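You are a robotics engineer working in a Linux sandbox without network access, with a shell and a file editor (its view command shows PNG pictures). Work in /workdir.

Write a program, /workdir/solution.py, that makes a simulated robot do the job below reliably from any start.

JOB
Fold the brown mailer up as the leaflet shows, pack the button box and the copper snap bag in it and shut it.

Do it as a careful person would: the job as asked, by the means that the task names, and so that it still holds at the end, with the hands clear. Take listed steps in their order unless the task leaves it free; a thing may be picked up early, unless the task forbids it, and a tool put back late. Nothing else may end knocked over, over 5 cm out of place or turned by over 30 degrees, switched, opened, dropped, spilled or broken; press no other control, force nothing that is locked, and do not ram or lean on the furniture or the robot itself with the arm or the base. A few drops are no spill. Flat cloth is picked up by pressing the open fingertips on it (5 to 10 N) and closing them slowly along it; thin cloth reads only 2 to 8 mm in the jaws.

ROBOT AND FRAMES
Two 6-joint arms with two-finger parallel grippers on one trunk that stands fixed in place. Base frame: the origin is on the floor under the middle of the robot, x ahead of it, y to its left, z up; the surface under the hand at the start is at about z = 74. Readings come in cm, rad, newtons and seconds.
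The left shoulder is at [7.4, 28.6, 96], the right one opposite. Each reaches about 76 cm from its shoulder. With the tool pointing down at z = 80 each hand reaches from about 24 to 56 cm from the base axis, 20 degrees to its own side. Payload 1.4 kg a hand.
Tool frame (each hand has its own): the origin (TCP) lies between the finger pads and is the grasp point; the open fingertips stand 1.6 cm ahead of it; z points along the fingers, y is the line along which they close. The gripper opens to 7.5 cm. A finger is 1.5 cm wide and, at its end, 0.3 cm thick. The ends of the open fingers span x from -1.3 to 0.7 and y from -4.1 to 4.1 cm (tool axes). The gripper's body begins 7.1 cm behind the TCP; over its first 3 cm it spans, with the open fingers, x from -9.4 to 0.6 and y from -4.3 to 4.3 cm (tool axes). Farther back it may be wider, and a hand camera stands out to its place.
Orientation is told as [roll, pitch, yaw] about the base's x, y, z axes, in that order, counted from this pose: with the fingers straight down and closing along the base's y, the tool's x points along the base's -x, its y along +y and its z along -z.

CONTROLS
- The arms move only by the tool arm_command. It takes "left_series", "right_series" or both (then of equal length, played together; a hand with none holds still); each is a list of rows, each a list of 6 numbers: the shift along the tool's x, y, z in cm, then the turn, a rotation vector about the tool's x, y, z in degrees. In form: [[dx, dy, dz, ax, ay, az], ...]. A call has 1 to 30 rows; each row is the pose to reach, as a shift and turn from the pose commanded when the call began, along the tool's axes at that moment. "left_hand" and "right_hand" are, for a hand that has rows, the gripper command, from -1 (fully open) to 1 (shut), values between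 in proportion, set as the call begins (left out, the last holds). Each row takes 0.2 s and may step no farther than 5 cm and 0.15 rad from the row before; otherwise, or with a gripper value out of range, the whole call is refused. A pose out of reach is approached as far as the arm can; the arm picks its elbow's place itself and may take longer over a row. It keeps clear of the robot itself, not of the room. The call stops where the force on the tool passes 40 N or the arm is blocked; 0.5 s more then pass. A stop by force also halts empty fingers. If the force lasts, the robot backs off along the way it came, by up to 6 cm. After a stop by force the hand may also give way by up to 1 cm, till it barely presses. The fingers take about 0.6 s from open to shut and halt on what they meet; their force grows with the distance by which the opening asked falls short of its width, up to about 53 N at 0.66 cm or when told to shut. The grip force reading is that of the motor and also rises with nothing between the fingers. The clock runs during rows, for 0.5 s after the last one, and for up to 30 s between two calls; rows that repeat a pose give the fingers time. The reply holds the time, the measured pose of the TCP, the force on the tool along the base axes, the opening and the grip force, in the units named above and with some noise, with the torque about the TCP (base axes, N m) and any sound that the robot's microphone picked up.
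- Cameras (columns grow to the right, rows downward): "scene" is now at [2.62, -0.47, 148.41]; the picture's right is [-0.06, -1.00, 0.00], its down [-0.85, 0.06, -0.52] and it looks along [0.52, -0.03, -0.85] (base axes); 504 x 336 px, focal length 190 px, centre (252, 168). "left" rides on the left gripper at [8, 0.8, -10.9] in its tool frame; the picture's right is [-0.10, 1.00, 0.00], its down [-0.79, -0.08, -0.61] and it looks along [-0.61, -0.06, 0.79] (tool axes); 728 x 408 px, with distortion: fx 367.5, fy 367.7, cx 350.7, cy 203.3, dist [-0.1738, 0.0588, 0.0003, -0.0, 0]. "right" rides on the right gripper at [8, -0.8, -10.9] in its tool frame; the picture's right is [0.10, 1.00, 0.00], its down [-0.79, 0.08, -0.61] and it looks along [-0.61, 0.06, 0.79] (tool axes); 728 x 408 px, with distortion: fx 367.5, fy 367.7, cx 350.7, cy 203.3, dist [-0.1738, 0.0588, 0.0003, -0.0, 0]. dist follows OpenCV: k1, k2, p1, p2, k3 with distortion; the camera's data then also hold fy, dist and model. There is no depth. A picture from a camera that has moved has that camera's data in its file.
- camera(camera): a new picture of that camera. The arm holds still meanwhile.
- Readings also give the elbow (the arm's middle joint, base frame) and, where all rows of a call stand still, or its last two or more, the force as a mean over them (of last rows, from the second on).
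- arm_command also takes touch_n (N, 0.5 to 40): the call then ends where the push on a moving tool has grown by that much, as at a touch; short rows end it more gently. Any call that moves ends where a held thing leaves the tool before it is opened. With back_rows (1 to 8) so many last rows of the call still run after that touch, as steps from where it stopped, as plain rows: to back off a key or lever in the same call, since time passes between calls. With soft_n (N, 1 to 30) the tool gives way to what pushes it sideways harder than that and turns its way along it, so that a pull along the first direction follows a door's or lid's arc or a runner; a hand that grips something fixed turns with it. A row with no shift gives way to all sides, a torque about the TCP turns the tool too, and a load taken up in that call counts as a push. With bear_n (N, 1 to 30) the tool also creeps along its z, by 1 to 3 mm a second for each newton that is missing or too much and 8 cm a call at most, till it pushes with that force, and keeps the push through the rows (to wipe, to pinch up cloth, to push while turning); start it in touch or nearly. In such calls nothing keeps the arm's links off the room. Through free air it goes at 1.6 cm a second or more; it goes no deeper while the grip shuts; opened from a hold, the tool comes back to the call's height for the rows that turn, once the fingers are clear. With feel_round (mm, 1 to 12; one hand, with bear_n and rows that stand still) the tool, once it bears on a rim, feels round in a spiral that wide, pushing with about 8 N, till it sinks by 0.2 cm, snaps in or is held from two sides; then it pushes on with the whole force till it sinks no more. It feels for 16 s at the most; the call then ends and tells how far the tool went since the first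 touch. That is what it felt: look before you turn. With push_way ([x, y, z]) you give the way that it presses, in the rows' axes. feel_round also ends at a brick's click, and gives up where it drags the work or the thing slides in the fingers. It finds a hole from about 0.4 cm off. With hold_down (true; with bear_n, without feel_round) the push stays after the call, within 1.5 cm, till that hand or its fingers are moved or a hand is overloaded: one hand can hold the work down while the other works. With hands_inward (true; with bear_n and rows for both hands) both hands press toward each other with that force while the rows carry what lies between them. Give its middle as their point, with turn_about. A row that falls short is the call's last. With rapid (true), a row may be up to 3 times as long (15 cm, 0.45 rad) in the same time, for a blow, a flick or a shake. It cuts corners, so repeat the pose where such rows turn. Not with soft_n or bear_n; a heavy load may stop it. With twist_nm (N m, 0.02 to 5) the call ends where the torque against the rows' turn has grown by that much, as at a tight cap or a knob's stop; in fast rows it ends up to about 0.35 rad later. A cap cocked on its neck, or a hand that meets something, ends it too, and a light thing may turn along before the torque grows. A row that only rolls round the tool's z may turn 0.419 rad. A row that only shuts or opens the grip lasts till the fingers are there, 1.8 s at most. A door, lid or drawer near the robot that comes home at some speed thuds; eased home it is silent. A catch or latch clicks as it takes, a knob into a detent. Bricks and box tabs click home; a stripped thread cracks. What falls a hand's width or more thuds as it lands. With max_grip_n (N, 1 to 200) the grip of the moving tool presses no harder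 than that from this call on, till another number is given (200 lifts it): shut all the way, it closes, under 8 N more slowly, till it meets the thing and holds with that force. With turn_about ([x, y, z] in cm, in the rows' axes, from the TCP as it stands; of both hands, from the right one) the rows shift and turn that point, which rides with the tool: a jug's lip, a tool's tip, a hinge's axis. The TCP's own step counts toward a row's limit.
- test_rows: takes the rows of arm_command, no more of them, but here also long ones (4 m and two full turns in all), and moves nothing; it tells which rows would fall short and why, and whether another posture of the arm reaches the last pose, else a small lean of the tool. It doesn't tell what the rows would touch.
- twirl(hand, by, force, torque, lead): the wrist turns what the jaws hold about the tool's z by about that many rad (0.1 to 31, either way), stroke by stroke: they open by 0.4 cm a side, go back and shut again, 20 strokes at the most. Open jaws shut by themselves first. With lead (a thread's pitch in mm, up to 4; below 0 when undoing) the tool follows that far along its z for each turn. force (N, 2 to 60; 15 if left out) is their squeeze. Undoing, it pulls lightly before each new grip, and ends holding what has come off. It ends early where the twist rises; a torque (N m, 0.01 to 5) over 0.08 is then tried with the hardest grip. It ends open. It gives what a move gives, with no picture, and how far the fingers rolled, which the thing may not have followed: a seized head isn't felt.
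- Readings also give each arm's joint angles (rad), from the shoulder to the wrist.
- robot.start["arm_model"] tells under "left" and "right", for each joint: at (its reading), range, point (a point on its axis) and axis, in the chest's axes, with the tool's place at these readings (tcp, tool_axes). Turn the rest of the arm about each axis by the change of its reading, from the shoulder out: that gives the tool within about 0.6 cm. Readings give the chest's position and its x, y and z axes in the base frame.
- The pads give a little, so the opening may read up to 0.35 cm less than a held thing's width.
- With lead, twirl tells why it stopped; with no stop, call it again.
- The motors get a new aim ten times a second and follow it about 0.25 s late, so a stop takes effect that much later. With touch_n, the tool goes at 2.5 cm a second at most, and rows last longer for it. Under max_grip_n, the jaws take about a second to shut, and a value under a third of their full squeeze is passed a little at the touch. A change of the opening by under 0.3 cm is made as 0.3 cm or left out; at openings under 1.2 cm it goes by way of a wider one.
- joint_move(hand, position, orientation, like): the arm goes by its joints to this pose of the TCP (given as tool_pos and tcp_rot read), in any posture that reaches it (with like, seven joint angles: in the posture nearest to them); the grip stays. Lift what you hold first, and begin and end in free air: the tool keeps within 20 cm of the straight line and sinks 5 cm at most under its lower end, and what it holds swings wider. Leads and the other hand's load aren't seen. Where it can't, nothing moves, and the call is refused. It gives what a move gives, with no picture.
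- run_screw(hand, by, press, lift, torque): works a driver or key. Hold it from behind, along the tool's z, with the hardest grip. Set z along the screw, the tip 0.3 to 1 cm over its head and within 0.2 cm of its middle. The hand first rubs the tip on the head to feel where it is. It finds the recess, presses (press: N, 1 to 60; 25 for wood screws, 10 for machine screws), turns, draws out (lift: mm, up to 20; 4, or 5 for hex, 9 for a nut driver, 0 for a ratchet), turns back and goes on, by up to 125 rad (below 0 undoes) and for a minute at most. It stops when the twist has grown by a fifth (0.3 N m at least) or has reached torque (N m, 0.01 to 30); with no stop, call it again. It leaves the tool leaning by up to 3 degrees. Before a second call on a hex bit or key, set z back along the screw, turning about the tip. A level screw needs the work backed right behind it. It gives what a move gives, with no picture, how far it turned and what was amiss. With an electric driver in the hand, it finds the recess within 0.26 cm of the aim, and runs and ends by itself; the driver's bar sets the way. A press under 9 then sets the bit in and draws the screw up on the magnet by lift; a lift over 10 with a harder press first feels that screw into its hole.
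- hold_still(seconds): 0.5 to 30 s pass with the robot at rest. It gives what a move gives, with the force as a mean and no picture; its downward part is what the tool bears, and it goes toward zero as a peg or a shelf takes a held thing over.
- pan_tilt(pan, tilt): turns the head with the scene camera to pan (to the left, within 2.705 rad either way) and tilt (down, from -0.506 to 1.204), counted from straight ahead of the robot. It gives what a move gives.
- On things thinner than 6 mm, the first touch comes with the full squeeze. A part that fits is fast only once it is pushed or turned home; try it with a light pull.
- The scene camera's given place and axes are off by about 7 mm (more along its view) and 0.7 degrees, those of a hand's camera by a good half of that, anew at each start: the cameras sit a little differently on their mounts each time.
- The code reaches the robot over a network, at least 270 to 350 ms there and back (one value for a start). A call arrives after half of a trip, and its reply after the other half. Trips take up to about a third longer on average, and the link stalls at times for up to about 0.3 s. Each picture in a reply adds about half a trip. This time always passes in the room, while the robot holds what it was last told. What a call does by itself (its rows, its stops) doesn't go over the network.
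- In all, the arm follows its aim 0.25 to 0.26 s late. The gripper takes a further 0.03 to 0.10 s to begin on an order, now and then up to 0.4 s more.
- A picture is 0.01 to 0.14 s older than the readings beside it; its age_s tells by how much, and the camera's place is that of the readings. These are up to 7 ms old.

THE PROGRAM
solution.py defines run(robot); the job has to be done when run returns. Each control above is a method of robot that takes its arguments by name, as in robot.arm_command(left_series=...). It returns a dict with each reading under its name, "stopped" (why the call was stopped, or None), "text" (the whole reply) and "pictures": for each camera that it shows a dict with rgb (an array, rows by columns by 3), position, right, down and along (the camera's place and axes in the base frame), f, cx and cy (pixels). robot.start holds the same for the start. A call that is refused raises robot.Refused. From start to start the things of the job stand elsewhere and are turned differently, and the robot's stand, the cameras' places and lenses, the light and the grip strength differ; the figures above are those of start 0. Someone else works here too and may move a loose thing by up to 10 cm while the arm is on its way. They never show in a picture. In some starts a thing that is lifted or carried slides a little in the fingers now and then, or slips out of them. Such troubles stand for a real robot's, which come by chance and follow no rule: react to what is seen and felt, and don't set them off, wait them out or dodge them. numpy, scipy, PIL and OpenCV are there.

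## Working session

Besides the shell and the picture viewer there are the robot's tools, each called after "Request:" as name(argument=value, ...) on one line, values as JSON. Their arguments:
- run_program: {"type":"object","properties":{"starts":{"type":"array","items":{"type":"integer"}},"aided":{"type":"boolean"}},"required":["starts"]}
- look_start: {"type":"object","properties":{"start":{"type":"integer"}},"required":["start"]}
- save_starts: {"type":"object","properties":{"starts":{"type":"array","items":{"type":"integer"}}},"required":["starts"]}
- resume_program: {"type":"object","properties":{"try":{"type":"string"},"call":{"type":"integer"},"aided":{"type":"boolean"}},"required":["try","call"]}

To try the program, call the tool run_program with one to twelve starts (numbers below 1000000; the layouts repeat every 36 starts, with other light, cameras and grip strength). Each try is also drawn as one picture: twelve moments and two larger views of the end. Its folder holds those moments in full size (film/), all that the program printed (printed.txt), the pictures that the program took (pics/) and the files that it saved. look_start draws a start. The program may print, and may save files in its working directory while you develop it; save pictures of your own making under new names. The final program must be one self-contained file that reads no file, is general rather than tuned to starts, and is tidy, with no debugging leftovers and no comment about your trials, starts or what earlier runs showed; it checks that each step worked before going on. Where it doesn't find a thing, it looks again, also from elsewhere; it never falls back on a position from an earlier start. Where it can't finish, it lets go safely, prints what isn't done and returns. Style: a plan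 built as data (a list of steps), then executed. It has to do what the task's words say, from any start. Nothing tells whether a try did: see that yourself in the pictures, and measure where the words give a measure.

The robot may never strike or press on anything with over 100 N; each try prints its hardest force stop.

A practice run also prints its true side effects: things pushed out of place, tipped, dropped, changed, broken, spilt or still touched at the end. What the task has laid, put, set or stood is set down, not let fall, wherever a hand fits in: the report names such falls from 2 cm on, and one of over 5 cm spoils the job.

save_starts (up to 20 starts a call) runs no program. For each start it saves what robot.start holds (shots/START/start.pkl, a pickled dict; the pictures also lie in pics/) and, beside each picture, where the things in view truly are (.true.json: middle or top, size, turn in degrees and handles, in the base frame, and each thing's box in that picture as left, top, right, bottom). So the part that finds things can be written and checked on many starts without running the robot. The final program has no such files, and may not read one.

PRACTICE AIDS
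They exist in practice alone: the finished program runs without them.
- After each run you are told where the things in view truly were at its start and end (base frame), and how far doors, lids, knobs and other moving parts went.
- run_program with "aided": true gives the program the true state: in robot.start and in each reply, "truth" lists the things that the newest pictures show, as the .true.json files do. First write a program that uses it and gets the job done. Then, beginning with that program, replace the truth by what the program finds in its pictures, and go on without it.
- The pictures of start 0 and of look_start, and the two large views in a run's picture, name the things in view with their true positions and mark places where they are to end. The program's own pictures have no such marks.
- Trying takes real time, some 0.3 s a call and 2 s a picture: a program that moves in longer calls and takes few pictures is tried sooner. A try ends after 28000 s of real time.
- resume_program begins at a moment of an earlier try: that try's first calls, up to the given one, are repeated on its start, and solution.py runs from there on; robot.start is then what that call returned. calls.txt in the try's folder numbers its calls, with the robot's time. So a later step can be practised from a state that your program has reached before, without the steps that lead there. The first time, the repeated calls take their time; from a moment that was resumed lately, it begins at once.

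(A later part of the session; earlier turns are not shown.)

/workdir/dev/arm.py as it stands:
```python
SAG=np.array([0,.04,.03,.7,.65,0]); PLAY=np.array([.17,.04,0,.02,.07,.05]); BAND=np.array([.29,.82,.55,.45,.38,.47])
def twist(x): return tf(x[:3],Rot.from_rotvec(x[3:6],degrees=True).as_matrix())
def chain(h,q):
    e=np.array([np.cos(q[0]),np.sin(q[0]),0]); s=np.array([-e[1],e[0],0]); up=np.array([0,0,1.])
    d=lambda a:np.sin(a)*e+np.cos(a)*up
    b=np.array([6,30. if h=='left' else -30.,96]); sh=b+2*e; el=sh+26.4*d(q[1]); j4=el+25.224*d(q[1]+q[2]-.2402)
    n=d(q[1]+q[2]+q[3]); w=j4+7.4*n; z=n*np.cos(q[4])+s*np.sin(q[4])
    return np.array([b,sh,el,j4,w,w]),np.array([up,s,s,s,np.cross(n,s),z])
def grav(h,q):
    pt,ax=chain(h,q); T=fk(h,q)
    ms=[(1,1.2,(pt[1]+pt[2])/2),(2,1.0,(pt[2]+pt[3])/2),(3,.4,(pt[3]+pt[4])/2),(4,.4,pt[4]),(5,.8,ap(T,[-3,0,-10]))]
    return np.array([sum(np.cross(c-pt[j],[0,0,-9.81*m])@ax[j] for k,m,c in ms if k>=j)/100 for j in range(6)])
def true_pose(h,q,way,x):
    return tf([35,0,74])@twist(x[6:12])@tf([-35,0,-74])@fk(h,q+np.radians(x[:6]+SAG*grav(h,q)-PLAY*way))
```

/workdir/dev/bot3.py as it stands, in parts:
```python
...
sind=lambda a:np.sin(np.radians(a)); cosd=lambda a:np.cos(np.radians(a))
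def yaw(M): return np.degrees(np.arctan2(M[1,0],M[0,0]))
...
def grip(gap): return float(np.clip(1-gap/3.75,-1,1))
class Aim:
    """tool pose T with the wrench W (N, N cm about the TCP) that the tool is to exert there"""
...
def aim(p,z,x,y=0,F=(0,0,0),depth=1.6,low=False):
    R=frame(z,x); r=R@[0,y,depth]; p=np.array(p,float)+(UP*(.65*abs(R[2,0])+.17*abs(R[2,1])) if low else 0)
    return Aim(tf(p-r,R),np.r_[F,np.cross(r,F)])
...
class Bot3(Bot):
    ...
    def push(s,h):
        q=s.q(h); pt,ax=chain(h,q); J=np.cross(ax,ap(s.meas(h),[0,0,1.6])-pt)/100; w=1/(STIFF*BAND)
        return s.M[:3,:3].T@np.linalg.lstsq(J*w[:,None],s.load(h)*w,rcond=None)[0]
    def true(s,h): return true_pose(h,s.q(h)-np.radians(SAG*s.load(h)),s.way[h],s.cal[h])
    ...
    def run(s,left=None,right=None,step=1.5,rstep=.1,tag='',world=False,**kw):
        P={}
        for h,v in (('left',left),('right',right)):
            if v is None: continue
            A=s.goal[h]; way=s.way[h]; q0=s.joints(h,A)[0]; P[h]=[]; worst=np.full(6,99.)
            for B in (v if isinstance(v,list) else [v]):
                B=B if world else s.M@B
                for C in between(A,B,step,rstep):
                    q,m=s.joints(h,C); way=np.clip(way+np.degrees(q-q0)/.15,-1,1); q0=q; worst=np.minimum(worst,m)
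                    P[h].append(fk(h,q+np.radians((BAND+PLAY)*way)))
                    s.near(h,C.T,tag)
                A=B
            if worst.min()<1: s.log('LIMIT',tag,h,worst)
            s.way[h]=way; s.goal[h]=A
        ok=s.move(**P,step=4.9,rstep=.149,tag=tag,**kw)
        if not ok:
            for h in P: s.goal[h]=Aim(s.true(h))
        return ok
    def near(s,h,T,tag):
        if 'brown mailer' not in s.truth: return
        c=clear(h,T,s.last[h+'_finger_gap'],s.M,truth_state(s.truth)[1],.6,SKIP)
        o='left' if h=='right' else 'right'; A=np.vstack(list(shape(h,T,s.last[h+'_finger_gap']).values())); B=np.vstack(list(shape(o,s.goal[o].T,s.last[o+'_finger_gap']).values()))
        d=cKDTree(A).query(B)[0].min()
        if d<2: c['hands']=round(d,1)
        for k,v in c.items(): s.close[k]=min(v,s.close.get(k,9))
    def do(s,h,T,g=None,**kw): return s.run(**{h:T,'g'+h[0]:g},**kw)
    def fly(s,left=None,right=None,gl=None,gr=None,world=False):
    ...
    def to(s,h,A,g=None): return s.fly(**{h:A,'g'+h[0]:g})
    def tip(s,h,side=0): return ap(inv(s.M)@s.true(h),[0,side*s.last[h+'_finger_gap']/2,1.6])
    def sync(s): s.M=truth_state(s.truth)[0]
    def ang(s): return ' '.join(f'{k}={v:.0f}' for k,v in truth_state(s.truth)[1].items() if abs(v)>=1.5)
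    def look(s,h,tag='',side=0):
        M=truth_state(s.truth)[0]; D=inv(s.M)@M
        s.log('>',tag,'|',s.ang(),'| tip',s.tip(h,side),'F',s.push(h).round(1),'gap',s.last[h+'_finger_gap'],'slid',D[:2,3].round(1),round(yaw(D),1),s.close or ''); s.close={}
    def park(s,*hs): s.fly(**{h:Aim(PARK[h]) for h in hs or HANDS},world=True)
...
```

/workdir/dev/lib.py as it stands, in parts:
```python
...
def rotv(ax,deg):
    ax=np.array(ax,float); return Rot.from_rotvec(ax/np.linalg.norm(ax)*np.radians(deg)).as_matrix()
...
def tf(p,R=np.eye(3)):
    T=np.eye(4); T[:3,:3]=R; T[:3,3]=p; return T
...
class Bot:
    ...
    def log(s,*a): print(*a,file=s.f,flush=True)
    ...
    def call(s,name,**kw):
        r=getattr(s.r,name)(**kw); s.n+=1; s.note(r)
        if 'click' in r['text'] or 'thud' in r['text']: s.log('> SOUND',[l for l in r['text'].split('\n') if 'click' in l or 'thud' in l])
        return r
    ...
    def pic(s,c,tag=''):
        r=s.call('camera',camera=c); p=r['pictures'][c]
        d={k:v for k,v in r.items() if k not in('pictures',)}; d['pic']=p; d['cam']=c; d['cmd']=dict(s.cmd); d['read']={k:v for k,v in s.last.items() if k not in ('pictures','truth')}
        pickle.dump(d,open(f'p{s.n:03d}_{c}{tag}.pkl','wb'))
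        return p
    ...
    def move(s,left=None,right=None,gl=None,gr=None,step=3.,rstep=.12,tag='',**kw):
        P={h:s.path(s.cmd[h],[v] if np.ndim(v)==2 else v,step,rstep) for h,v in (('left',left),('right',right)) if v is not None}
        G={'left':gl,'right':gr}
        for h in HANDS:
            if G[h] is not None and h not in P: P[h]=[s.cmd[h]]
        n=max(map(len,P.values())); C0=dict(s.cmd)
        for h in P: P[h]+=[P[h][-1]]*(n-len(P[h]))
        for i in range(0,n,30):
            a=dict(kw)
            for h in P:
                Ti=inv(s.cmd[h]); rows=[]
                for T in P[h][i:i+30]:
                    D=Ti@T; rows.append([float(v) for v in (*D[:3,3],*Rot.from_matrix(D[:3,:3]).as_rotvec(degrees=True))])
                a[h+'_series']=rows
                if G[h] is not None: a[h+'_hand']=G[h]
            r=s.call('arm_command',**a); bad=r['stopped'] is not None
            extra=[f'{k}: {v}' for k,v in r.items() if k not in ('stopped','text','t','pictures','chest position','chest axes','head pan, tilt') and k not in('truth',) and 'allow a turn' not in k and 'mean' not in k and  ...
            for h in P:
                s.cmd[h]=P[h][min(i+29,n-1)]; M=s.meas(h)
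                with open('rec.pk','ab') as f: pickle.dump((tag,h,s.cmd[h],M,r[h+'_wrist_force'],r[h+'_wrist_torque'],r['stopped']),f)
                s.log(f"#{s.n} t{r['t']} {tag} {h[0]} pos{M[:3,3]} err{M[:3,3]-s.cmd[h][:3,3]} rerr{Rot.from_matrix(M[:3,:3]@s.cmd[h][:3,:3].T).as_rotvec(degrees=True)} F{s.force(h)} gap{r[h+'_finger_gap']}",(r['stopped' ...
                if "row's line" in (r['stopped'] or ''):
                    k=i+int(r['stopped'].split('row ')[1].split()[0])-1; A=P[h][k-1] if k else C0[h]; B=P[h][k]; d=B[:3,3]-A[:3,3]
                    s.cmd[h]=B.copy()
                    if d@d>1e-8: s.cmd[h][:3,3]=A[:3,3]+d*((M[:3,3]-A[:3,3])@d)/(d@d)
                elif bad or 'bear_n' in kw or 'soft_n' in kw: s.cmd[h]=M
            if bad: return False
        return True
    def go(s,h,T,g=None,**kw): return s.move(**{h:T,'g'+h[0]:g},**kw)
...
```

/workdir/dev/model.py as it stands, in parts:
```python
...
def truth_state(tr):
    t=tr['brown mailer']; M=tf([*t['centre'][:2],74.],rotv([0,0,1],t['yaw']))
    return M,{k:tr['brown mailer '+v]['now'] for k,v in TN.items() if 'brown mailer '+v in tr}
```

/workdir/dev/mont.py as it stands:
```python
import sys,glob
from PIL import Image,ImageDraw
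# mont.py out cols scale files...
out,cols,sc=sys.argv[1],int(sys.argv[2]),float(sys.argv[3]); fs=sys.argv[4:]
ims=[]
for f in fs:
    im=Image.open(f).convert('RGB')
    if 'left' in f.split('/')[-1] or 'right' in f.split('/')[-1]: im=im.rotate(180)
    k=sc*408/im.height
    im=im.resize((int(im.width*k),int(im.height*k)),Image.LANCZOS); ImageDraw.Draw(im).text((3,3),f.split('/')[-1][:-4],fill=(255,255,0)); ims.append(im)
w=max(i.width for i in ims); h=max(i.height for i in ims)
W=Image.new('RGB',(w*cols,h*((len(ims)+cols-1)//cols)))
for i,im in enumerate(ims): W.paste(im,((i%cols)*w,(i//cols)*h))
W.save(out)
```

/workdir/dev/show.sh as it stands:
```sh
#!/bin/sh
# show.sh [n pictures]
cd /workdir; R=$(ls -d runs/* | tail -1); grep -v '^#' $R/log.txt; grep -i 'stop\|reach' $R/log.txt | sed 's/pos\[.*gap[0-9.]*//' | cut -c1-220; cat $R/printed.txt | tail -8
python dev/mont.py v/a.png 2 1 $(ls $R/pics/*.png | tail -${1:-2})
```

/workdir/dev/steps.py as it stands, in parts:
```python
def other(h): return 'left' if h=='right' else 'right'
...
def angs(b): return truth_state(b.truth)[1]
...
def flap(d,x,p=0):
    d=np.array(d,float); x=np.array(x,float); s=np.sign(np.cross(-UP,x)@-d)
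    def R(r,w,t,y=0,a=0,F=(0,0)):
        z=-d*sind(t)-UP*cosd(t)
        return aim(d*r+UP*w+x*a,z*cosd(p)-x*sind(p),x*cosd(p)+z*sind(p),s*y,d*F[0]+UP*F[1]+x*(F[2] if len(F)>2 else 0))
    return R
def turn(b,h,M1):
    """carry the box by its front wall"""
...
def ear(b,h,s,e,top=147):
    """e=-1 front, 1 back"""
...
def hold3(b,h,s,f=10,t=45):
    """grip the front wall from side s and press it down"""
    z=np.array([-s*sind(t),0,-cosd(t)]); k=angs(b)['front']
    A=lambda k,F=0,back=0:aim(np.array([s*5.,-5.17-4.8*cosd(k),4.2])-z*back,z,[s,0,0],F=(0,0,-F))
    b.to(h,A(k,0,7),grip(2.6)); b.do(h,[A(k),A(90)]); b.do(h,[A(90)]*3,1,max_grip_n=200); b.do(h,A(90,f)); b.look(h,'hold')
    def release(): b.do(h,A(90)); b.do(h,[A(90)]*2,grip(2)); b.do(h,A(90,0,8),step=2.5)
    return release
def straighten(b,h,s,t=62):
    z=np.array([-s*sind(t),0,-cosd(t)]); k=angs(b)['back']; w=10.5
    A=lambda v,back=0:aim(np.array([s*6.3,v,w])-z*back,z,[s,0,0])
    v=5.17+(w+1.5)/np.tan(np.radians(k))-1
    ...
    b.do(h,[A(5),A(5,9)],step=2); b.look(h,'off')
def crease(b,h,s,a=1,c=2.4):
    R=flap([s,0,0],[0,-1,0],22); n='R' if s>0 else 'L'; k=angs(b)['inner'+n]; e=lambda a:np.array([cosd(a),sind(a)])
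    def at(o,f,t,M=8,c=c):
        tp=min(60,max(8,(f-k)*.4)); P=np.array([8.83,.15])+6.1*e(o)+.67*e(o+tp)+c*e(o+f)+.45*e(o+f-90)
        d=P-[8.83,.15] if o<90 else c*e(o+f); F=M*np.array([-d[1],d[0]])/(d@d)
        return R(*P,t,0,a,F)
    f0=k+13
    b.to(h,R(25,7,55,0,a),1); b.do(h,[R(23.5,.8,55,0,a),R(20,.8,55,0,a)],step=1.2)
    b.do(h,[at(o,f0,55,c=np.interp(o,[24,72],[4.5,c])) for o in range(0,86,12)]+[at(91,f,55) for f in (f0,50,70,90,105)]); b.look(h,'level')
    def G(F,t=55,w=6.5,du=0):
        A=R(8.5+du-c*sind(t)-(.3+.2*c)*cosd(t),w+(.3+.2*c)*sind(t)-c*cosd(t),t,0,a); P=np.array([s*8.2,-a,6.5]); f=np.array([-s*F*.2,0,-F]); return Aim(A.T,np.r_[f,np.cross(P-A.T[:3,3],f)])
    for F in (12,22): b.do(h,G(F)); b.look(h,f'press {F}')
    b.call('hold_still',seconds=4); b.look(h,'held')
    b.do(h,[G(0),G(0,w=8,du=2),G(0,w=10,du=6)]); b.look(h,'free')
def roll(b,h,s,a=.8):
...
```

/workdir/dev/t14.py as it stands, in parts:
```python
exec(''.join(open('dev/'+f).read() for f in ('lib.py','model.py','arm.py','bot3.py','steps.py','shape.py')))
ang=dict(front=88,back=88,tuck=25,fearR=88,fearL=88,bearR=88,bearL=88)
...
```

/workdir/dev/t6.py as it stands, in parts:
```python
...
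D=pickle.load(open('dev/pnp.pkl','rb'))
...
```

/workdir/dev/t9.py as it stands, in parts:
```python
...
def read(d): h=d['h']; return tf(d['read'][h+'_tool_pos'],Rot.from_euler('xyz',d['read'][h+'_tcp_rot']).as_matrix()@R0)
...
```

```bash
sh /workdir/dev/show.sh 1 | grep -v 'pinched\|outer \[\|> top' | sed 's/tuck=2. //; s/{.*//' | cut -c1-330
```

```text
> turn 17
> turn 19
> free | front=88 back=79 bearR=-11 fearR=-14 bearL=-11 fearL=-14 | tip [-15.39  -3.36   6.96] F [0. 0. 0.] gap 7.5 slid [ 2.2 -3.5] -17.0 
> free | front=88 back=72 bearR=-11 fearR=-14 bearL=-11 fearL=-14 | tip [-15.32  -3.34   6.85] F [0.  0.  0.2] gap 7.5 slid [ 0.7 -3.7] -16.0 
> free | front=88 back=67 bearR=-11 fearR=-14 innerL=7 bearL=-11 fearL=-14 | tip [-15.13  -3.25   7.07] F [-0.1 -0.  -0.2] gap 7.48 slid [ 0.4 -2.4] -9.0 
> free | front=88 back=67 bearR=-11 fearR=-14 innerL=7 bearL=-11 fearL=-14 | tip [11.4  -1.44 14.27] F [-13.6 -19.2 -70.6] gap 7.5 slid [0. 0.] 0.0 
> free | front=88 back=67 bearR=-11 fearR=-14 innerL=7 bearL=-11 fearL=-14 | tip [11.24 -1.54 14.35] F [-13.8 -19.3 -70.7] gap 7.5 slid [0. 0.] 0.0 
> free | front=88 back=67 bearR=-11 fearR=-14 innerL=7 bearL=-11 fearL=-14 | tip [11.29 -1.6  14.3 ] F [-13.5 -19.3 -70.4] gap 7.5 slid [0. 0.] 0.0 
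> hold | front=88 back=67 bearR=-11 fearR=-14 innerL=7 bearL=-11 fearL=-14 | tip [ 5.8  -3.23  8.14] F [ -77.2   -6.9 -108.4] gap 0.0 slid [0. 0.] 0.0 
> ear top | front=88 back=69 bearR=-11 fearR=-14 innerL=7 bearL=-11 fearL=-10 | tip [-5.24 -3.53  1.78] F [-0.2 -1.1  0.4] gap 0.0 slid [3.8 3.7] -8.0 
> ear off | front=88 back=69 bearR=-11 fearR=-14 innerL=7 bearL=-11 fearL=-10 | tip [-14.75  -2.04   4.46] F [-1.  -2.1  1.9] gap 0.0 slid [3.7 3.9] -9.0 
> ear top | front=88 back=69 bearR=-11 fearR=-14 innerL=7 bearL=-11 fearL=-10 | tip [-5.46  3.73  1.98] F [-0.1 -0.1  0.2] gap 0.0 slid [3.7 3.9] -9.0 
> ear off | front=88 back=69 bearR=-11 fearR=-14 innerL=7 bearL=-11 fearL=-10 | tip [-14.88   1.86   4.35] F [-0.3 -1.3  0.9] gap 0.0 slid [3.7 3.9] -9.0 
> end | front=88 back=69 bearR=-11 fearR=-14 innerL=7 bearL=-11 fearL=-10 | tip [-21.92 -38.86  21.42] F [-0.1 -0.2 -0.1] gap 0.0 slid [0. 0.] -0.0 
LIMIT fly left [99.   67.33 53.32  5.8  48.17 -5.2 ]
LIMIT  left [99.   67.92 56.63  9.48 45.95 -3.74]
> hold | front=92 back=70 bearR=-11 fearR=-13 innerL=7 bearL=-11 fearL=-10 | tip [-5.89 -5.51  4.24] F [  1.7  -0.4 -10.2] gap 0.26 slid [-0.3 -0.1] 5.0 
LIMIT fly right [ 54.6   69.07   7.1   33.47  36.21 -31.77]
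LIMIT  right [ 55.18  92.46   4.56  52.08  36.32 -30.84]
LIMIT  right [ 66.22  84.15  -4.    14.92  39.74 -14.3 ]
> ear top | front=92 back=70 bearR=-11 fearR=-13 innerL=7 bearL=-11 fearL=-10 | tip [10.35 -3.55  9.9 ] F [-242.2   13.8 -156.3] gap 0.0 slid [-0.3 -0.2] 5.0 
LIMIT  right [ 73.88  84.02 -11.12  14.69  43.33  -4.37]
> ear off | front=92 back=70 bearR=-11 fearR=-13 innerL=7 bearL=-11 fearL=-10 | tip [ 9.58 -4.37 10.26] F [ 25.  -10.6  38.5] gap 0.0 slid [-0.3 -0.2] 5.0 
LIMIT fly right [ 77.76  88.81 -13.92  24.33  46.16  -1.33]
LIMIT  right [ 99.    43.58 -14.57 -45.51  82.24  42.83]
LIMIT  right [ 99.    48.75  -9.73 -39.32  64.2   25.01]
> ear top | front=92 back=70 bearR=-11 fearR=-13 innerL=7 bearL=-11 fearL=-10 | tip [ 4.08  2.42 12.55] F [-191.8   25.3  -97.1] gap 0.0 slid [-0.3 -0.2] 5.0 
LIMIT  right [ 98.88  28.09 -18.78 -63.12  59.37  20.07]
> ear off | front=92 back=70 bearR=-11 fearR=-13 innerL=7 bearL=-11 fearL=-10 | tip [16.47  1.68 12.09] F [-768.8   80.5 -481.2] gap 0.0 slid [-0.3 -0.2] 5.0 
> call 92
LIMIT fly right [-18.51   8.22 -18.78 -77.31  59.42  -1.38]
LIMIT  right [-16.38  58.9   -8.02  34.72  31.44 -58.47]
LIMIT  right [ 38.26  51.   -15.32  24.64  31.04 -60.11]
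> level | front=92 back=70 bearR=-11 fearR=-13 innerL=7 bearL=-11 fearL=-10 | tip [18.4  -2.21  9.04] F [-294.2  -16.6 -255.8] gap 0.0 slid [-0.3 -0.2] 5.0 
LIMIT  right [93.27 94.96  0.12 19.43 54.43 16.59]
> press 12 | front=92 back=70 bearR=-11 fearR=-13 innerL=7 bearL=-11 fearL=-10 | tip [18.19 -2.14  9.24] F [-301.2  -17.9 -267.6] gap 0.0 slid [-0.3 -0.2] 5.0 
LIMIT  right [93.27 94.96  0.12 19.43 54.43 16.59]
> press 22 | front=92 back=70 bearR=-11 fearR=-13 innerL=7 bearL=-11 fearL=-10 | tip [17.75 -2.31  9.57] F [-288.8  -17.5 -263.3] gap 0.0 slid [-0.3 -0.2] 5.0 
> held | front=92 back=70 bearR=-11 fearR=-13 innerL=7 bearL=-11 fearL=-10 | tip [17.76 -2.3   9.54] F [-288.3  -17.5 -262.8] gap 0.0 slid [-0.3 -0.2] 5.0 
LIMIT  right [84.59 65.06 -9.16 19.43 48.02  9.17]
> free | front=92 back=70 bearR=-11 fearR=-13 innerL=7 bearL=-11 fearL=-10 | tip [16.21 -6.74 19.98] F [-343.3  -86.1 -124.5] gap 0.0 slid [-0.3 -0.2] 5.0 
> call 100
LIMIT  right [  33.72 -160.78  -15.64 -117.73    2.24  -27.39]
LIMIT  right [  44.82 -159.54   -5.95 -132.86    5.89   -4.29]
> upright | front=92 back=70 bearR=-11 fearR=-13 innerL=7 bearL=-11 fearL=-10 | tip [ 11.72 -10.12  22.48] F [-310.6  -70.1 -131.3] gap 5.04 slid [-0.3 -0.2] 5.0 
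> 38 down | front=92 back=70 bearR=-11 fearR=-13 innerL=7 bearL=-11 fearL=-10 | tip [  9.1  -10.7   18.49] F [-43.   13.9 -87.6] gap 5.04 slid [-0.3 -0.2] 5.0 
> 54 down | front=92 back=70 bearR=-11 fearR=-13 innerL=7 bearL=-11 fearL=-10 | tip [  9.87 -10.33  17.93] F [-58.5  11.9 -99.9] gap 3.85 slid [-0.3 -0.2] 5.0 
> 70 down | front=92 back=70 bearR=-11 fearR=-13 innerL=7 bearL=-11 fearL=-10 | tip [10.94 -9.18 16.38] F [ -72.7    9.2 -108.8] gap 2.33 slid [-0.3 -0.2] 5.0 
> shut | front=92 back=70 bearR=-11 fearR=-13 innerL=7 bearL=-11 fearL=-10 | tip [12.15 -8.23 15.51] F [ -93.2    2.9 -116.1] gap 0.0 slid [-0.3 -0.2] 5.0 
> call 106
> shut 30 | front=92 back=70 bearR=-11 fearR=-13 innerL=7 bearL=-11 fearL=-10 | tip [12.16 -8.22 15.49] F [ -92.3    3.  -115.3] gap 0.0 slid [-0.3 -0.2] 5.0 
> down | front=92 back=70 bearR=-11 fearR=-13 innerL=7 bearL=-11 fearL=-10 | tip [12.29 -8.43 13.13] F [ -83.5    2.7 -123. ] gap 0.0 slid [-0.3 -0.2] 5.0 
> rock -6 | front=92 back=70 bearR=-11 fearR=-13 innerL=7 bearL=-11 fearL=-10 | tip [11.93 -8.66 13.48] F [ -55.9    8.4 -102.2] gap 0.0 slid [-0.3 -0.2] 5.0 
> rock -12 | front=92 back=70 bearR=-11 fearR=-13 innerL=7 bearL=-11 fearL=-10 | tip [11.43 -8.97 13.71] F [-39.6  11.7 -90.2] gap 0.0 slid [-0.3 -0.2] 5.0 
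> rock -18 | front=92 back=70 bearR=-11 fearR=-13 innerL=7 bearL=-11 fearL=-10 | tip [10.93 -9.39 13.64] F [-28.2  15.5 -83.9] gap 0.0 slid [-0.3 -0.2] 5.0 
> open | front=92 back=70 bearR=-11 fearR=-13 innerL=7 bearL=-11 fearL=-10 | tip [11.5  -8.97 16.47] F [ -91.3    2.6 -114.2] gap 2.99 slid [-0.3 -0.2] 5.0 
LIMIT  left [99.   66.35 49.94  2.81 46.53 -6.09]
LIMIT fly left [99.   66.42 51.61  3.73 49.78 -2.13]
> end | front=89 back=71 bearR=-11 fearR=-13 innerL=7 bearL=-11 fearL=-10 | tip [22.64 19.51 24.16] F [ -40.3   -9.1 -113.9] gap 2.99 slid [0. 0.] -0.0 
#38 t275.8 fly r  stopped in row 21 (right hand): the arm was blocked (arm near the robot's body); the commanded pose is now the measured one
#39 t277.5  r   right hand out of reach, approached as far as the arm can: row 2 (row 2: the arm would meet the robot's body; short by 0.4 cm and 0.0 rad)
#78 t391.1 fly l   left hand out of reach, approached as far as the arm can: row 1 (row 1: joint 6 at its end (1 is at the shoulder); short by 1.6 cm and 0.087 rad)
#83 t406.7 fly r   right hand out of reach, approached as far as the arm can: row 6 (row 6: joint 6 at its end (1 is at the shoulder); short by 0.4 cm and 0.017 rad)
#84 t408.1  r   right hand out of reach, approached as far as the arm can: row 2 (row 2: the arm would meet the robot's body; short by 0.9 cm and 0.0 rad)
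#85 t409.5  r   right hand out of reach, approached as far as the arm can: row 1 (row 1: the arm would meet the robot's body; short by 1.6 cm and 0.035 rad)
#87 t416.7  r   right hand out of reach, approached as far as the arm can: row 1 (row 1: the arm would meet the robot's body; short by 2.1 cm and 0.07 rad)
#89 t423.1  r   right hand out of reach, approached as far as the arm can: row 1 (row 1: joint 3 at its end (1 is at the shoulder); short by 2.3 cm and 0.035 rad)
#93 t439.0 fly r   right hand out of reach, approached as far as the arm can: row 7 (row 7: the arm would meet the robot's body; short by 1.2 cm and 0.122 rad)
#94 t440.1 fly r   right hand out of reach, approached as far as the arm can: row 1 (row 1: the arm would meet the robot's body; short by 0.3 cm and 0.105 rad)
#95 t441.3  r   right hand out of reach, approached as far as the arm can: row 1 (row 1: the arm would meet the robot's body; short by 1.4 cm and 0.035 rad)
#96 t443.1  r   right hand out of reach, approached as far as the arm can: row 1 (row 1: the arm would meet the robot's body; short by 0.9 cm and 0.035 rad)
#97 t444.2  r   right hand out of reach, approached as far as the arm can: row 1 (row 1: the arm would meet the robot's body; short by 2.3 cm and 0.07 rad)
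#98 t445.4  r   right hand out of reach, approached as far as the arm can: row 1 (row 1: the arm would meet the robot's body; short by 2.7 cm and 0.105 rad)
#101 t455.5  r   right hand out of reach, approached as far as the arm can: row 1 (row 1: joint 2 at its end (1 is at the shoulder); short by 0.4 cm and 0.017 rad)
#102 t457.9  r   right hand out of reach, approached as far as the arm can: row 3 (row 3: joint 3 at its end (1 is at the shoulder); short by 0.9 cm and 0.017 rad)
```

```bash
cd /workdir/dev; python - <<'E'
s=open('lib.py').read()
s=s.replace("            if bad: return False\n","            if any('reach' in e for e in extra) or (bad and 'held thing' not in r['stopped'] and 'touch_n' not in kw): raise RuntimeError('stopped')\n            if bad: return False\n")
open('lib.py','w').write(s)
s=open('bot3.py').read()
s=s.replace("for k,v in c.items(): s.close[k]=min(v,s.close.get(k,9))","for k,v in c.items():\n            if not k.startswith('finger'): s.close[k]=float(min(v,s.close.get(k,9)))")
s=s.replace("s.log('>',tag,'|',s.ang(),'| tip',s.tip(h,side),'F',s.push(h).round(1),'gap',s.last[h+'_finger_gap'],'slid',D[:2,3].round(1),round(yaw(D),1),s.close or ''); s.close={}",
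"""A={k:round(v) for k,v in truth_state(s.truth)[1].items()}; old=getattr(s,'old',{}); s.old=A; f=lambda v:','.join(f'{x:.1f}' for x in v)
        s.log('>',tag,'|',' '.join(f'{k}={v}' for k,v in A.items() if v!=old.get(k,0)),'|',h[0],f(s.tip(h,side)),'F',f(s.push(h)),'g',s.last[h+'_finger_gap'],f'slid {f(D[:2,3])} {yaw(D):.0f}' if np.abs(D[:2,3]).max()>.35 or abs(yaw(D))>1.5 else '',s.close or ''); s.close={}""")
s=s.replace("""        if not ok:
            for h in P: s.goal[h]=Aim(s.true(h))
""","""        if not ok:
            for h in P: s.goal[h]=Aim(s.true(h))
            if 'held thing' in s.last['stopped']: return s.run(*[v[-1] if isinstance(v,list) else v for v in (left,right)],step,rstep,tag,world,**kw)
""")
open('bot3.py','w').write(s)
s=open('steps.py').read()
s=s.replace("""    def release(): b.do(h,A(90)); b.do(h,[A(90)]*2,grip(2)); b.do(h,A(90,0,8),step=2.5)
    return release""","""    def release(): b.do(h,A(90)); b.do(h,[A(90)]*2,grip(2)); b.do(h,A(90,0,8),step=2.5)
    def tilt(deg):
        p=np.array([s*8.83,0,0]); R=rotv([0,s,0],deg); b.do(h,tf(p-R@p,R)@A(90,f*(deg==0))); b.look(h,f'tilt {deg}')
    release.tilt=tilt
    return release""")
s=s.replace("def crease(b,h,s,a=1,c=2.4):","def crease(b,h,s,rel,a=1,c=2.4):").replace("b.to(h,R(25,7,55,0,a),1); b.do(h,[R(23.5,.8,55,0,a),R(20,.8,55,0,a)],step=1.2)","b.to(h,R(25,7,55,0,a),1); rel.tilt(5); b.do(h,[R(23.5,.8,55,0,a),R(20.3,.8,55,0,a)],step=1.2); rel.tilt(0)")
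open('steps.py','w').write(s)
E
cat > e13.py <<'E'
def run(robot):
    b=Bot3(robot,31); b.sync(); S=((-1,'left','L'),(1,'right','R'))
    turn(b,'right',tf([43.5,0,74],rotv(UP,-90)))
    b.park(); b.pic('scene'); b.sync()
    for s,h,n in S:
        b.park(h); rel=hold3(b,other(h),-s)
        ear(b,h,s,-1); ear(b,h,s,1)
        if s>0: b.log('> call',b.n); crease(b,h,s,rel); b.log('> call',b.n); roll(b,h,s)
        rel(); b.park(); b.pic('scene'); b.sync(); b.look(h,'end')
E
cat > show.sh <<'E'
#!/bin/sh
cd /workdir; R=$(ls -d runs/* | tail -1); grep -v '^#' $R/log.txt; grep -i 'stop\|reach' $R/log.txt | sed 's/pos\[.*gap[0-9.]*//' | cut -c1-260 | head -5; cat $R/printed.txt | tail -3
python dev/mont.py v/a.png 2 1 $(ls $R/pics/*.png | tail -${1:-2}) 2>/dev/null
E
sh mk.sh lib.py model.py arm.py shape.py bot3.py steps.py e13.py
```

```text
(no output)
```

Request:
resume_program(try="062_start31", call=62, aided=true)

```text
start 31: the program ran to its end; ended at 394 s after 82 calls; force stops 0; side effects: none; picture: runs/064_start31/film.png
truly, at the start (base frame, cm): brown mailer middle [46.1, 10.5, 74.1], turned 17.0 degrees; button box middle [44.4, -37.6, 74.9], turned -140.0 degrees; brown mailer inside top [46.0, 10.9, 74.3], turned 17.0 degrees; copper snap bag middle [41.7, 44.8, 74.9], turned 41.0 degrees; knurled mast rod middle [31.5, -51.0, 81.0], turned -90.0 degrees; plain mast rod middle [31.5, -56.5, 81.0], turned -90.0 degrees; teal thread cone middle [41.5, -49.2, 79.6], turned 120.0 degrees; peg block middle [31.5, -56.0, 75.2], turned -90.0 degrees; brown mailer left lid wing middle [31.8, 23.1, 74.1], turned to 0.0 degrees (shut 90.0, open 0.0); orange thread cone middle [41.5, -58.5, 79.6], turned -20.0 degrees; brown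 mailer left back ear middle [33.5, 15.0, 74.1], turned to 0.0 degrees (shut 90.0, open 0.0); black thumb nut middle [31.5, -61.5, 76.1], turned -90.0 degrees; brown mailer lid middle [41.3, 26.0, 74.1], turned to -0.0 degrees (shut 90.0, open 0.0); brown mailer tuck flap middle [39.1, 33.3, 74.1], turned to -0.0 degrees (shut 90.0, open 0.0); purple thread cone middle [51.0, -49.2, 79.6], turned 50.0 degrees; brown mailer back wall middle [43.7, 18.3, 74.1], turned to -0.0 degrees (shut 90.0, open 0.0)
truly, at the end (base frame, cm): brown mailer middle [43.6, -0.4, 74.1], turned -91.0 degrees; button box middle [44.4, -37.6, 74.9], turned -140.0 degrees; brown mailer inside top [44.0, -0.4, 74.3], turned -91.0 degrees; copper snap bag middle [41.7, 44.8, 74.9], turned 41.0 degrees; knurled mast rod middle [31.5, -51.0, 81.0], turned -90.0 degrees; plain mast rod middle [31.5, -56.5, 81.0], turned -90.0 degrees; teal thread cone middle [41.5, -49.2, 79.6], turned 120.0 degrees; peg block middle [31.5, -56.0, 75.2], turned -90.0 degrees; orange thread cone middle [41.5, -58.5, 79.6], turned -20.0 degrees; black thumb nut middle [31.5, -61.5, 76.1], turned -90.0 degrees; purple thread cone middle [51.0, -49.2, 79.6], turned 50.0 degrees; brown mailer left inner wall middle [43.9, 18.2, 74.2], turned to 0.0 degrees (shut 90.0, open 0.0); yellow thread cone middle [51.0, -58.5, 79.6], turned -90.0 degrees; brown mailer left wall top middle [43.8, 14.9, 74.2], turned to 0.3 degrees (shut 90.0, open 0.0); brown mailer right lid wing middle [48.9, -10.4, 85.2], turned to 1.4 degrees (shut 90.0, open 0.0); brown mailer right wall top middle [43.5, -8.9, 80.3], turned to 80.6 degrees (shut 90.0, open 0.0)
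truly, parts that move: brown mailer left lid wing turns from 90 (shut) to 0 (open) degrees: 0 at the start, 0 to 1.9 on the way, 1.3 at the end; brown mailer left back ear turns from 90 (shut) to 0 (open) degrees: 0 at the start, -11 to 134.6 on the way, 78.4 at the end; brown mailer lid turns from 90 (shut) to 0 (open) degrees: -0 at the start, -0.6 to -0 on the way, -0.3 at the end; brown mailer tuck flap turns from 90 (shut) to 0 (open) degrees: -0 at the start, -0 to 21 on the way, 21 at the end; brown mailer back wall turns from 90 (shut) to 0 (open) degrees: -0 at the start, -0 to 88.5 on the way, 88.5 at the end; brown mailer left front ear turns from 90 (shut) to 0 (open) degrees: -13.6 at the start, -13.6 to 144.6 on the way, 84.5 at the end; brown mailer front wall turns from 90 (shut) to 0 (open) degrees: 88.8 at the start, 87 to 90.4 on the way, 90.4 at the end; brown mailer left wall top turns from 90 (shut) to 0 (open) degrees: -0.1 at the start, -0.1 to 0.3 on the way, 0.3 at the end
```

```bash
sh /workdir/dev/show.sh 1 | cut -c1-250
```

```text
> turn 17
> turn 19
> hold | front=90 back=82 lid=-1 tuck=21 bearR=-11 fearR=-14 bearL=-11 fearL=-14 wingL=1 | r 4.8,-5.0,4.0 F 0.9,-0.7,-9.2 g 0.26  
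> ear top | fearL=144 | l -6.3,-2.8,1.9 F 2.1,-0.3,-1.0 g 0.0  
> ear off | fearL=85 | l -14.9,-1.8,4.9 F -1.6,-1.3,1.1 g 0.0  
> ear top | back=83 bearL=134 wingL=2 | l -6.6,3.6,2.4 F 4.1,1.7,-2.6 g 0.0 slid 0.2,0.2 -2 {'body/wingL': -1.5}
> ear off | bearL=78 | l -15.1,1.9,5.2 F 0.1,0.1,0.0 g 0.0 slid 0.2,0.2 -2 {'body/wingL': -1.5}
> end | front=87 back=82 fearL=84 | l -38.1,-16.2,21.9 F -0.0,-0.3,0.5 g 0.0  
> hold | front=90 lid=0 wingL=1 | l -5.1,-5.3,4.1 F -0.1,0.0,-10.1 g 0.26  
> ear top | fearR=145 | r 6.2,-2.7,2.0 F -3.3,0.4,-2.0 g 0.0  
> ear off | fearR=85 | r 14.9,-2.0,5.3 F 1.2,-0.6,1.2 g 0.0  
> ear top | back=83 bearR=141 wingR=2 | r 6.6,3.8,2.4 F -3.8,1.3,-2.5 g 0.0 slid -0.2,0.1 2 {'body/wingR': -1.5}
> ear off | back=84 bearR=83 | r 15.1,1.9,4.7 F 0.2,-0.2,0.1 g 0.0 slid -0.3,0.1 2 {'body/wingR': -1.8}
> call 54
> tilt 5 | outerL=4 | l -5.6,-5.3,4.4 F 0.2,0.1,0.3 g 0.26  
> tilt 0 | outerR=6 topR=3 innerR=3 outerL=1 | l -5.3,-5.3,4.1 F 0.8,0.4,-10.9 g 0.26  
> level | back=83 outerR=90 topR=89 innerR=14 bearR=90 fearR=90 wingR=1 | r 6.0,-1.3,6.1 F -0.8,1.2,-3.4 g 0.0  
> press 12 | back=84 topR=92 innerR=22 | r 5.9,-1.1,5.8 F -0.8,-1.0,-9.9 g 0.0  
> press 22 | topR=93 | r 5.9,-1.5,5.4 F -2.2,-1.9,-19.7 g 0.0  
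> held | back=86 topR=98 innerR=17 | r 5.9,-1.5,5.3 F -2.3,-1.9,-20.0 g 0.0  
> free | outerR=51 topR=57 innerR=9 bearR=83 fearR=87 | r 11.9,-1.1,9.2 F 1.8,-1.2,0.8 g 0.0  
> call 63
> upright | back=84 outerR=90 topR=72 innerR=10 bearR=90 fearR=90 | r 4.3,-0.6,7.5 F -1.3,-0.1,-0.7 g 4.99  
> 38 down | topR=95 innerR=30 | r 3.9,-0.4,4.1 F -0.5,-0.4,0.3 g 4.99  
> 54 down | back=85 topR=96 innerR=48 | r 5.5,-0.2,3.8 F -0.8,0.1,-1.7 g 3.41  
> 70 down | topR=97 innerR=55 | r 6.3,-0.1,3.7 F -0.3,0.0,-0.7 g 2.53  
> shut | back=86 outerR=89 topR=96 innerR=66 bearR=89 fearR=89 | r 7.0,-0.1,3.8 F -0.1,0.3,-0.8 g 1.76  
> call 69
> shut 30 | topR=94 innerR=68 | r 7.0,-0.1,3.8 F -0.1,0.2,-0.6 g 1.69  
> down | innerR=69 | r 6.8,0.0,3.9 F 0.4,0.6,-10.2 g 1.67  
> rock -6 | outerR=90 topR=89 innerR=74 bearR=91 fearR=92 | r 6.7,-0.0,3.8 F 1.0,-0.4,-5.5 g 1.78  
> rock -12 | outerR=91 topR=88 innerR=75 bearR=94 fearR=96 | r 6.6,-0.0,3.5 F 0.8,-0.3,-4.5 g 2.13  
> rock -18 |  | r 6.4,-0.1,3.3 F 0.5,-0.6,-3.0 g 2.51  {'hands': 1.8}
> SOUND ['heard: click']
> open | back=88 outerR=90 topR=81 innerR=99 bearR=89 fearR=90 | r 6.7,-0.1,3.4 F -0.4,-0.2,-1.5 g 2.99  
> end | outerL=0 | r 37.9,-15.5,21.6 F 0.0,-0.1,0.1 g 2.99  
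```

```bash
cd /workdir/dev; python - <<'E'
s=open('steps.py').read(); s=s[:s.index('def crease(')]
s+='''def crease(b,h,s,rel,a=1,c=2.6):
    R=flap([s,0,0],[0,-1,0],22); e=lambda a:np.array([cosd(a),sind(a)])
    def at(o,f,t=55,M=8,c=c):
        P=np.array([8.83,.15])+6.1*e(o)+.67*e(o+f*.8)+c*e(o+f)+.45*e(o+f-90)
        d=P-[8.83,.15] if o<90 else c*e(o+f); F=M*np.array([-d[1],d[0]])/(d@d)
        return R(*P,t,0,a,F)
    b.to(h,R(25,7,55,0,a),1); rel.tilt(5); b.do(h,[R(23.5,.8,55,0,a),R(20.3,.8,55,0,a)],step=1.2); rel.tilt(0)
    b.do(h,[at(o,15,c=np.interp(o,[24,72],[4.5,c])) for o in range(0,86,12)]+[at(91,f) for f in (15,35,55,75,92)]); b.look(h,'level')
    b.call('hold_still',seconds=3); b.look(h,'held')
    b.do(h,[at(90,80,M=0),at(75,70,M=0),at(60,60,M=0),at(45,40,M=0)],step=2.5); b.look(h,'free')
def roll(b,h,s,a=.8):
    R=flap([s,0,0],[0,-1,0],31); n='R' if s>0 else 'L'; e=lambda a:np.array([cosd(a),sind(a)]); o0=angs(b)['outer'+n]
    def at(o,t,gap,rho=4.8,f=0,back=0):
        P=np.array([8.83,.15])+rho*e(o)+.2*e(o-90)+back*e(90-t); return R(*P,t,-gap/2,a,f*e(o+90))
    def ride(t,gap,depth,back=0): return R(*(np.array([9.,6.3])-(depth-back)*e(90-t)),t,-gap/2,a)
    b.do(h,at(o0-8,126-o0,5,back=6),grip(5),step=2.5)
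    b.do(h,[at(o0-8,126-o0,5)]+[at(o,118-o,5,f=2) for o in np.linspace(o0,91,5)]); b.look(h,'upright',s)
    b.do(h,[at(91,0,5,4.6,f=1),ride(-16,5,1.8)]); b.look(h,'38 down',s)
    b.do(h,[ride(-16,3.8,2.6)]*2,grip(3.8)); b.look(h,'54 down',s)
    b.do(h,[ride(-16,2.8,3)]*2,grip(2.8)); b.look(h,'70 down',s)
    b.do(h,[ride(-16,1.9,3)]*4,1,max_grip_n=25); b.look(h,'shut',s)
    for t in (-8,0,-8,-16): b.do(h,ride(t,1-3*sind(t),3)); b.look(h,f'rock {t}',s)
    b.do(h,[ride(-8,1.5,3)]*2,grip(3),max_grip_n=200); b.look(h,'open',s); b.do(h,ride(-8,1.5,3,8),step=2.5)
'''
open('steps.py','w').write(s)
E
cat > e14.py <<'E'
def run(robot):
    b=Bot3(robot,31); b.sync()
    for s,h in ((1,'right'),(-1,'left')):
        rel=hold3(b,other(h),-s); crease(b,h,s,rel); b.log('> call',b.n)
        roll(b,h,s); rel(); b.park(); b.pic('scene'); b.sync(); b.look(h,'end')
E
cat > e16.py <<'E'
def run(robot):
    b=Bot3(robot,31); b.sync(); h,s='left',-1; t=45
    z=np.array([-s*sind(t),0,-cosd(t)]); A=lambda back=0:aim(np.array([s*5.,-5.17,4.2])-z*back,z,[s,0,0])
    b.do(h,[A()]*2,grip(2)); b.do(h,A(8),step=2.5); b.park(); b.pic('scene'); b.look(h,'x')
    for s,h in ((1,'right'),(-1,'left')):
        rel=hold3(b,other(h),-s); crease(b,h,s,rel); b.log('> call',b.n)
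        roll(b,h,s); rel(); b.park(); b.pic('scene'); b.sync(); b.look(h,'end')
E
sh mk.sh lib.py model.py arm.py shape.py bot3.py steps.py e16.py
```

```text
(no output)
```

Request:
resume_program(try="064_start31", call=116, aided=true)

```text
start 31: the program crashed; ended at 445 s after 46 calls; force stops 0; side effects: order box left inner is still touched; picture: runs/065_start31/film.png
truly, at the start (base frame, cm): brown mailer middle [46.1, 10.5, 74.1], turned 17.0 degrees; button box middle [44.4, -37.6, 74.9], turned -140.0 degrees; brown mailer inside top [46.0, 10.9, 74.3], turned 17.0 degrees; copper snap bag middle [41.7, 44.8, 74.9], turned 41.0 degrees; knurled mast rod middle [31.5, -51.0, 81.0], turned -90.0 degrees; plain mast rod middle [31.5, -56.5, 81.0], turned -90.0 degrees; teal thread cone middle [41.5, -49.2, 79.6], turned 120.0 degrees; peg block middle [31.5, -56.0, 75.2], turned -90.0 degrees; brown mailer left lid wing middle [31.8, 23.1, 74.1], turned to 0.0 degrees (shut 90.0, open 0.0); orange thread cone middle [41.5, -58.5, 79.6], turned -20.0 degrees; brown mailer left back ear middle [33.5, 15.0, 74.1], turned to 0.0 degrees (shut 90.0, open 0.0); black thumb nut middle [31.5, -61.5, 76.1], turned -90.0 degrees; brown mailer lid middle [41.3, 26.0, 74.1], turned to -0.0 degrees (shut 90.0, open 0.0); brown mailer tuck flap middle [39.1, 33.3, 74.1], turned to -0.0 degrees (shut 90.0, open 0.0); purple thread cone middle [51.0, -49.2, 79.6], turned 50.0 degrees; brown mailer back wall middle [43.7, 18.3, 74.1], turned to -0.0 degrees (shut 90.0, open 0.0)
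truly, at the end (base frame, cm): brown mailer middle [45.2, 4.6, 74.2], turned -88.0 degrees; button box middle [44.4, -37.6, 74.9], turned -140.0 degrees; brown mailer inside top [45.6, 4.6, 74.3], turned -88.0 degrees; copper snap bag middle [41.7, 44.8, 74.9], turned 41.0 degrees; brown mailer left outer wall middle [44.8, 16.5, 74.1], turned to -0.0 degrees (shut 90.0, open 0.0); brown mailer left back ear middle [47.9, 13.7, 77.1], turned to 78.3 degrees (shut 90.0, open 0.0); brown mailer right outer wall middle [45.6, -4.2, 77.2], turned to 89.5 degrees (shut 90.0, open 0.0); brown mailer left lid wing middle [50.2, 14.8, 85.2], turned to 1.3 degrees (shut 90.0, open 0.0); brown mailer right inner wall middle [45.6, -3.5, 77.3], turned to 88.6 degrees (shut 90.0, open 0.0); brown mailer right wall top middle [45.6, -3.9, 80.2], turned to 90.7 degrees (shut 90.0, open 0.0); brown mailer front wall middle [40.1, 4.4, 77.2], turned to 90.1 degrees (shut 90.0, open 0.0); brown mailer right back ear middle [48.5, -3.8, 77.1], turned to 89.4 degrees (shut 90.0, open 0.0); brown mailer back wall middle [50.4, 4.8, 77.2], turned to 89.0 degrees (shut 90.0, open 0.0); brown mailer lid middle [50.6, 4.8, 85.2], turned to -0.3 degrees (shut 90.0, open 0.0); brown mailer right lid wing middle [50.9, -5.1, 85.3], turned to 1.3 degrees (shut 90.0, open 0.0); brown mailer tuck flap middle [49.8, 4.8, 92.7], turned to 21.1 degrees (shut 90.0, open 0.0)
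truly, parts that move: brown mailer left lid wing turns from 90 (shut) to 0 (open) degrees: 0 at the start, 0 to 1.9 on the way, 1.3 at the end; brown mailer left back ear turns from 90 (shut) to 0 (open) degrees: 0 at the start, -11 to 134.6 on the way, 78.3 at the end; brown mailer lid turns from 90 (shut) to 0 (open) degrees: -0 at the start, -0.4 to -0 on the way, -0.3 at the end; brown mailer tuck flap turns from 90 (shut) to 0 (open) degrees: -0 at the start, -0 to 21.1 on the way, 21.1 at the end; brown mailer back wall turns from 90 (shut) to 0 (open) degrees: -0 at the start, -0 to 89 on the way, 89 at the end; brown mailer left front ear turns from 90 (shut) to 0 (open) degrees: -13.6 at the start, -13.6 to 144.6 on the way, 84.5 at the end; brown mailer front wall turns from 90 (shut) to 0 (open) degrees: 88.8 at the start, 87 to 90.6 on the way, 90.1 at the end; brown mailer left wall top turns from 90 (shut) to 0 (open) degrees: -0.1 at the start, -0.1 to 0.4 on the way, 0.1 at the end
Traceback (most recent call last):
  File "solution.py", line 403, in run
    roll(b,h,s); rel(); b.park(); b.pic('scene'); b.sync(); b.look(h,'end')
    ~~~~^^^^^^^
  File "solution.py", line 389, in roll
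    b.do(h,at(o0-8,126-o0,5,back=6),grip(5),step=2.5)
    ~~~~^^^^^^^^^^^^^^^^^^^^^^^^^^^^^^^^^^^^^^^^^^^^^
  File "solution.py", line 254, in do
    def do(s,h,T,g=None,**kw): return s.run(**{h:T,'g'+h[0]:g},**kw)
                                      ~~~~~^^^^^^^^^^^^^^^^^^^^^^^^^
  File "solution.py", line 241, in run
    ok=s.move(**P,step=4.9,rstep=.149,tag=tag,**kw)
  File "solution.py", line 90, in move
    if any('reach' in e for e in extra) or (bad and 'held thing' not in r['stopped'] and 'touch_n' not in kw): raise RuntimeError('stopped')
                                                                                                               ^^^^^^^^^^^^^^^^^^^^^^^^^^^^^
RuntimeError: stopped
```

```bash
sh /workdir/dev/show.sh 1 | cut -c1-250
```

```text
> x | front=89 tuck=21 bearR=83 fearR=85 bearL=78 fearL=84 wingL=1 | l -38.3,-15.5,21.7 F 0.0,0.0,0.0 g 1.96  
> hold | front=90 back=84 | l -4.9,-5.1,4.1 F -0.4,-0.2,-9.9 g 0.26  
> tilt 5 | outerL=4 | l -5.7,-5.2,4.4 F 0.5,0.4,0.2 g 0.26 slid -0.4,0.1 -0 
> tilt 0 | outerR=5 topR=3 innerR=2 outerL=1 | l -5.4,-5.2,4.1 F 2.0,0.7,-12.6 g 0.26 slid -0.6,0.0 1 
> level | back=83 outerR=90 topR=87 innerR=12 bearR=90 fearR=90 wingR=1 | r 5.6,-1.4,6.3 F -1.3,1.2,-3.5 g 0.0 slid -0.6,0.0 1 
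> held | back=84 topR=89 innerR=11 | r 5.6,-1.4,6.2 F -0.8,0.8,-3.1 g 0.0 slid -0.6,0.0 1 
> free | front=91 outerR=50 topR=50 innerR=2 bearR=83 fearR=87 | r 14.1,-0.9,7.4 F 0.3,-0.6,-0.1 g 0.0 slid -0.6,0.0 1 
> call 17
> upright | back=83 outerR=90 topR=73 innerR=4 bearR=90 fearR=90 | r 4.1,-0.5,7.7 F -2.2,1.4,-3.3 g 4.95 slid -0.6,0.0 1 
> 38 down | topR=89 innerR=40 | r 3.9,-0.2,3.9 F 0.8,-0.9,-0.0 g 4.95 slid -0.6,0.0 1 
> 54 down | back=84 topR=90 innerR=56 | r 5.2,-0.1,3.5 F 0.5,0.9,-2.3 g 3.76 slid -0.6,0.0 1 
> 70 down | topR=92 innerR=69 | r 6.3,-0.1,3.4 F 0.4,0.5,-1.5 g 2.77 slid -0.6,0.0 1 
> shut | topR=69 innerR=111 | r 7.4,-0.1,3.7 F 0.2,0.2,-0.7 g 1.43 slid -0.6,0.0 1 
> rock -8 | topR=60 innerR=119 | r 7.5,-0.1,3.9 F 0.2,0.1,-0.7 g 1.03 slid -0.6,0.0 1 
> rock 0 | innerR=120 | r 7.6,-0.1,4.0 F -0.3,0.4,-1.9 g 0.86 slid -0.6,0.0 1 
> rock -8 | topR=68 innerR=112 | r 7.4,-0.1,4.0 F 1.3,-1.0,1.7 g 0.99 slid -0.5,0.0 1 
> SOUND ['heard: click']
> rock -16 | topR=81 innerR=100 | r 7.3,-0.1,3.8 F 1.2,-1.2,3.5 g 1.34 slid -0.5,0.0 1 
> open | front=90 back=88 topR=78 innerR=102 | r 7.4,-1.1,2.7 F -0.0,-0.0,0.0 g 3.04 slid -0.5,0.0 1 
> end | outerL=0 | r 38.1,-16.9,21.4 F -0.1,-0.3,0.2 g 3.04  
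> hold | back=89 topR=91 innerR=88 | r 3.3,-3.1,6.9 F 0.3,-0.3,-14.5 g 0.0 slid -4.4,1.8 1 
> tilt 5 | bearR=89 fearR=89 | r 5.2,-4.7,5.6 F -0.0,-0.0,-0.1 g 0.0 slid -4.4,1.8 1 
> tilt 0 |  | r 7.8,-7.9,0.6 F 0.0,-0.1,-0.1 g 0.0 slid -4.4,1.8 1 
> level | innerR=89 | l -6.2,-1.9,5.2 F 0.9,0.5,-0.7 g 0.0 slid -4.4,1.7 1 
> held |  | l -6.2,-1.8,5.1 F 0.7,0.3,-0.5 g 0.0 slid -4.4,1.7 1 
> free |  | l -14.1,-1.1,7.7 F 0.1,-0.0,0.1 g 0.0 slid -4.4,1.7 1 
> call 45
LIMIT  left [ 99.    -6.78  38.77 -66.29  17.7  -33.87]
#46 t445.0  l   left hand out of reach, approached as far as the arm can: row 6 (row 6: joint 4 at its end (1 is at the shoulder); short by 0.9 cm and 0.087 rad)
    if any('reach' in e for e in extra) or (bad and 'held thing' not in r['stopped'] and 'touch_n' not in kw): raise RuntimeError('stopped')
                                                                                                               ^^^^^^^^^^^^^^^^^^^^^^^^^^^^^
RuntimeError: stopped
```

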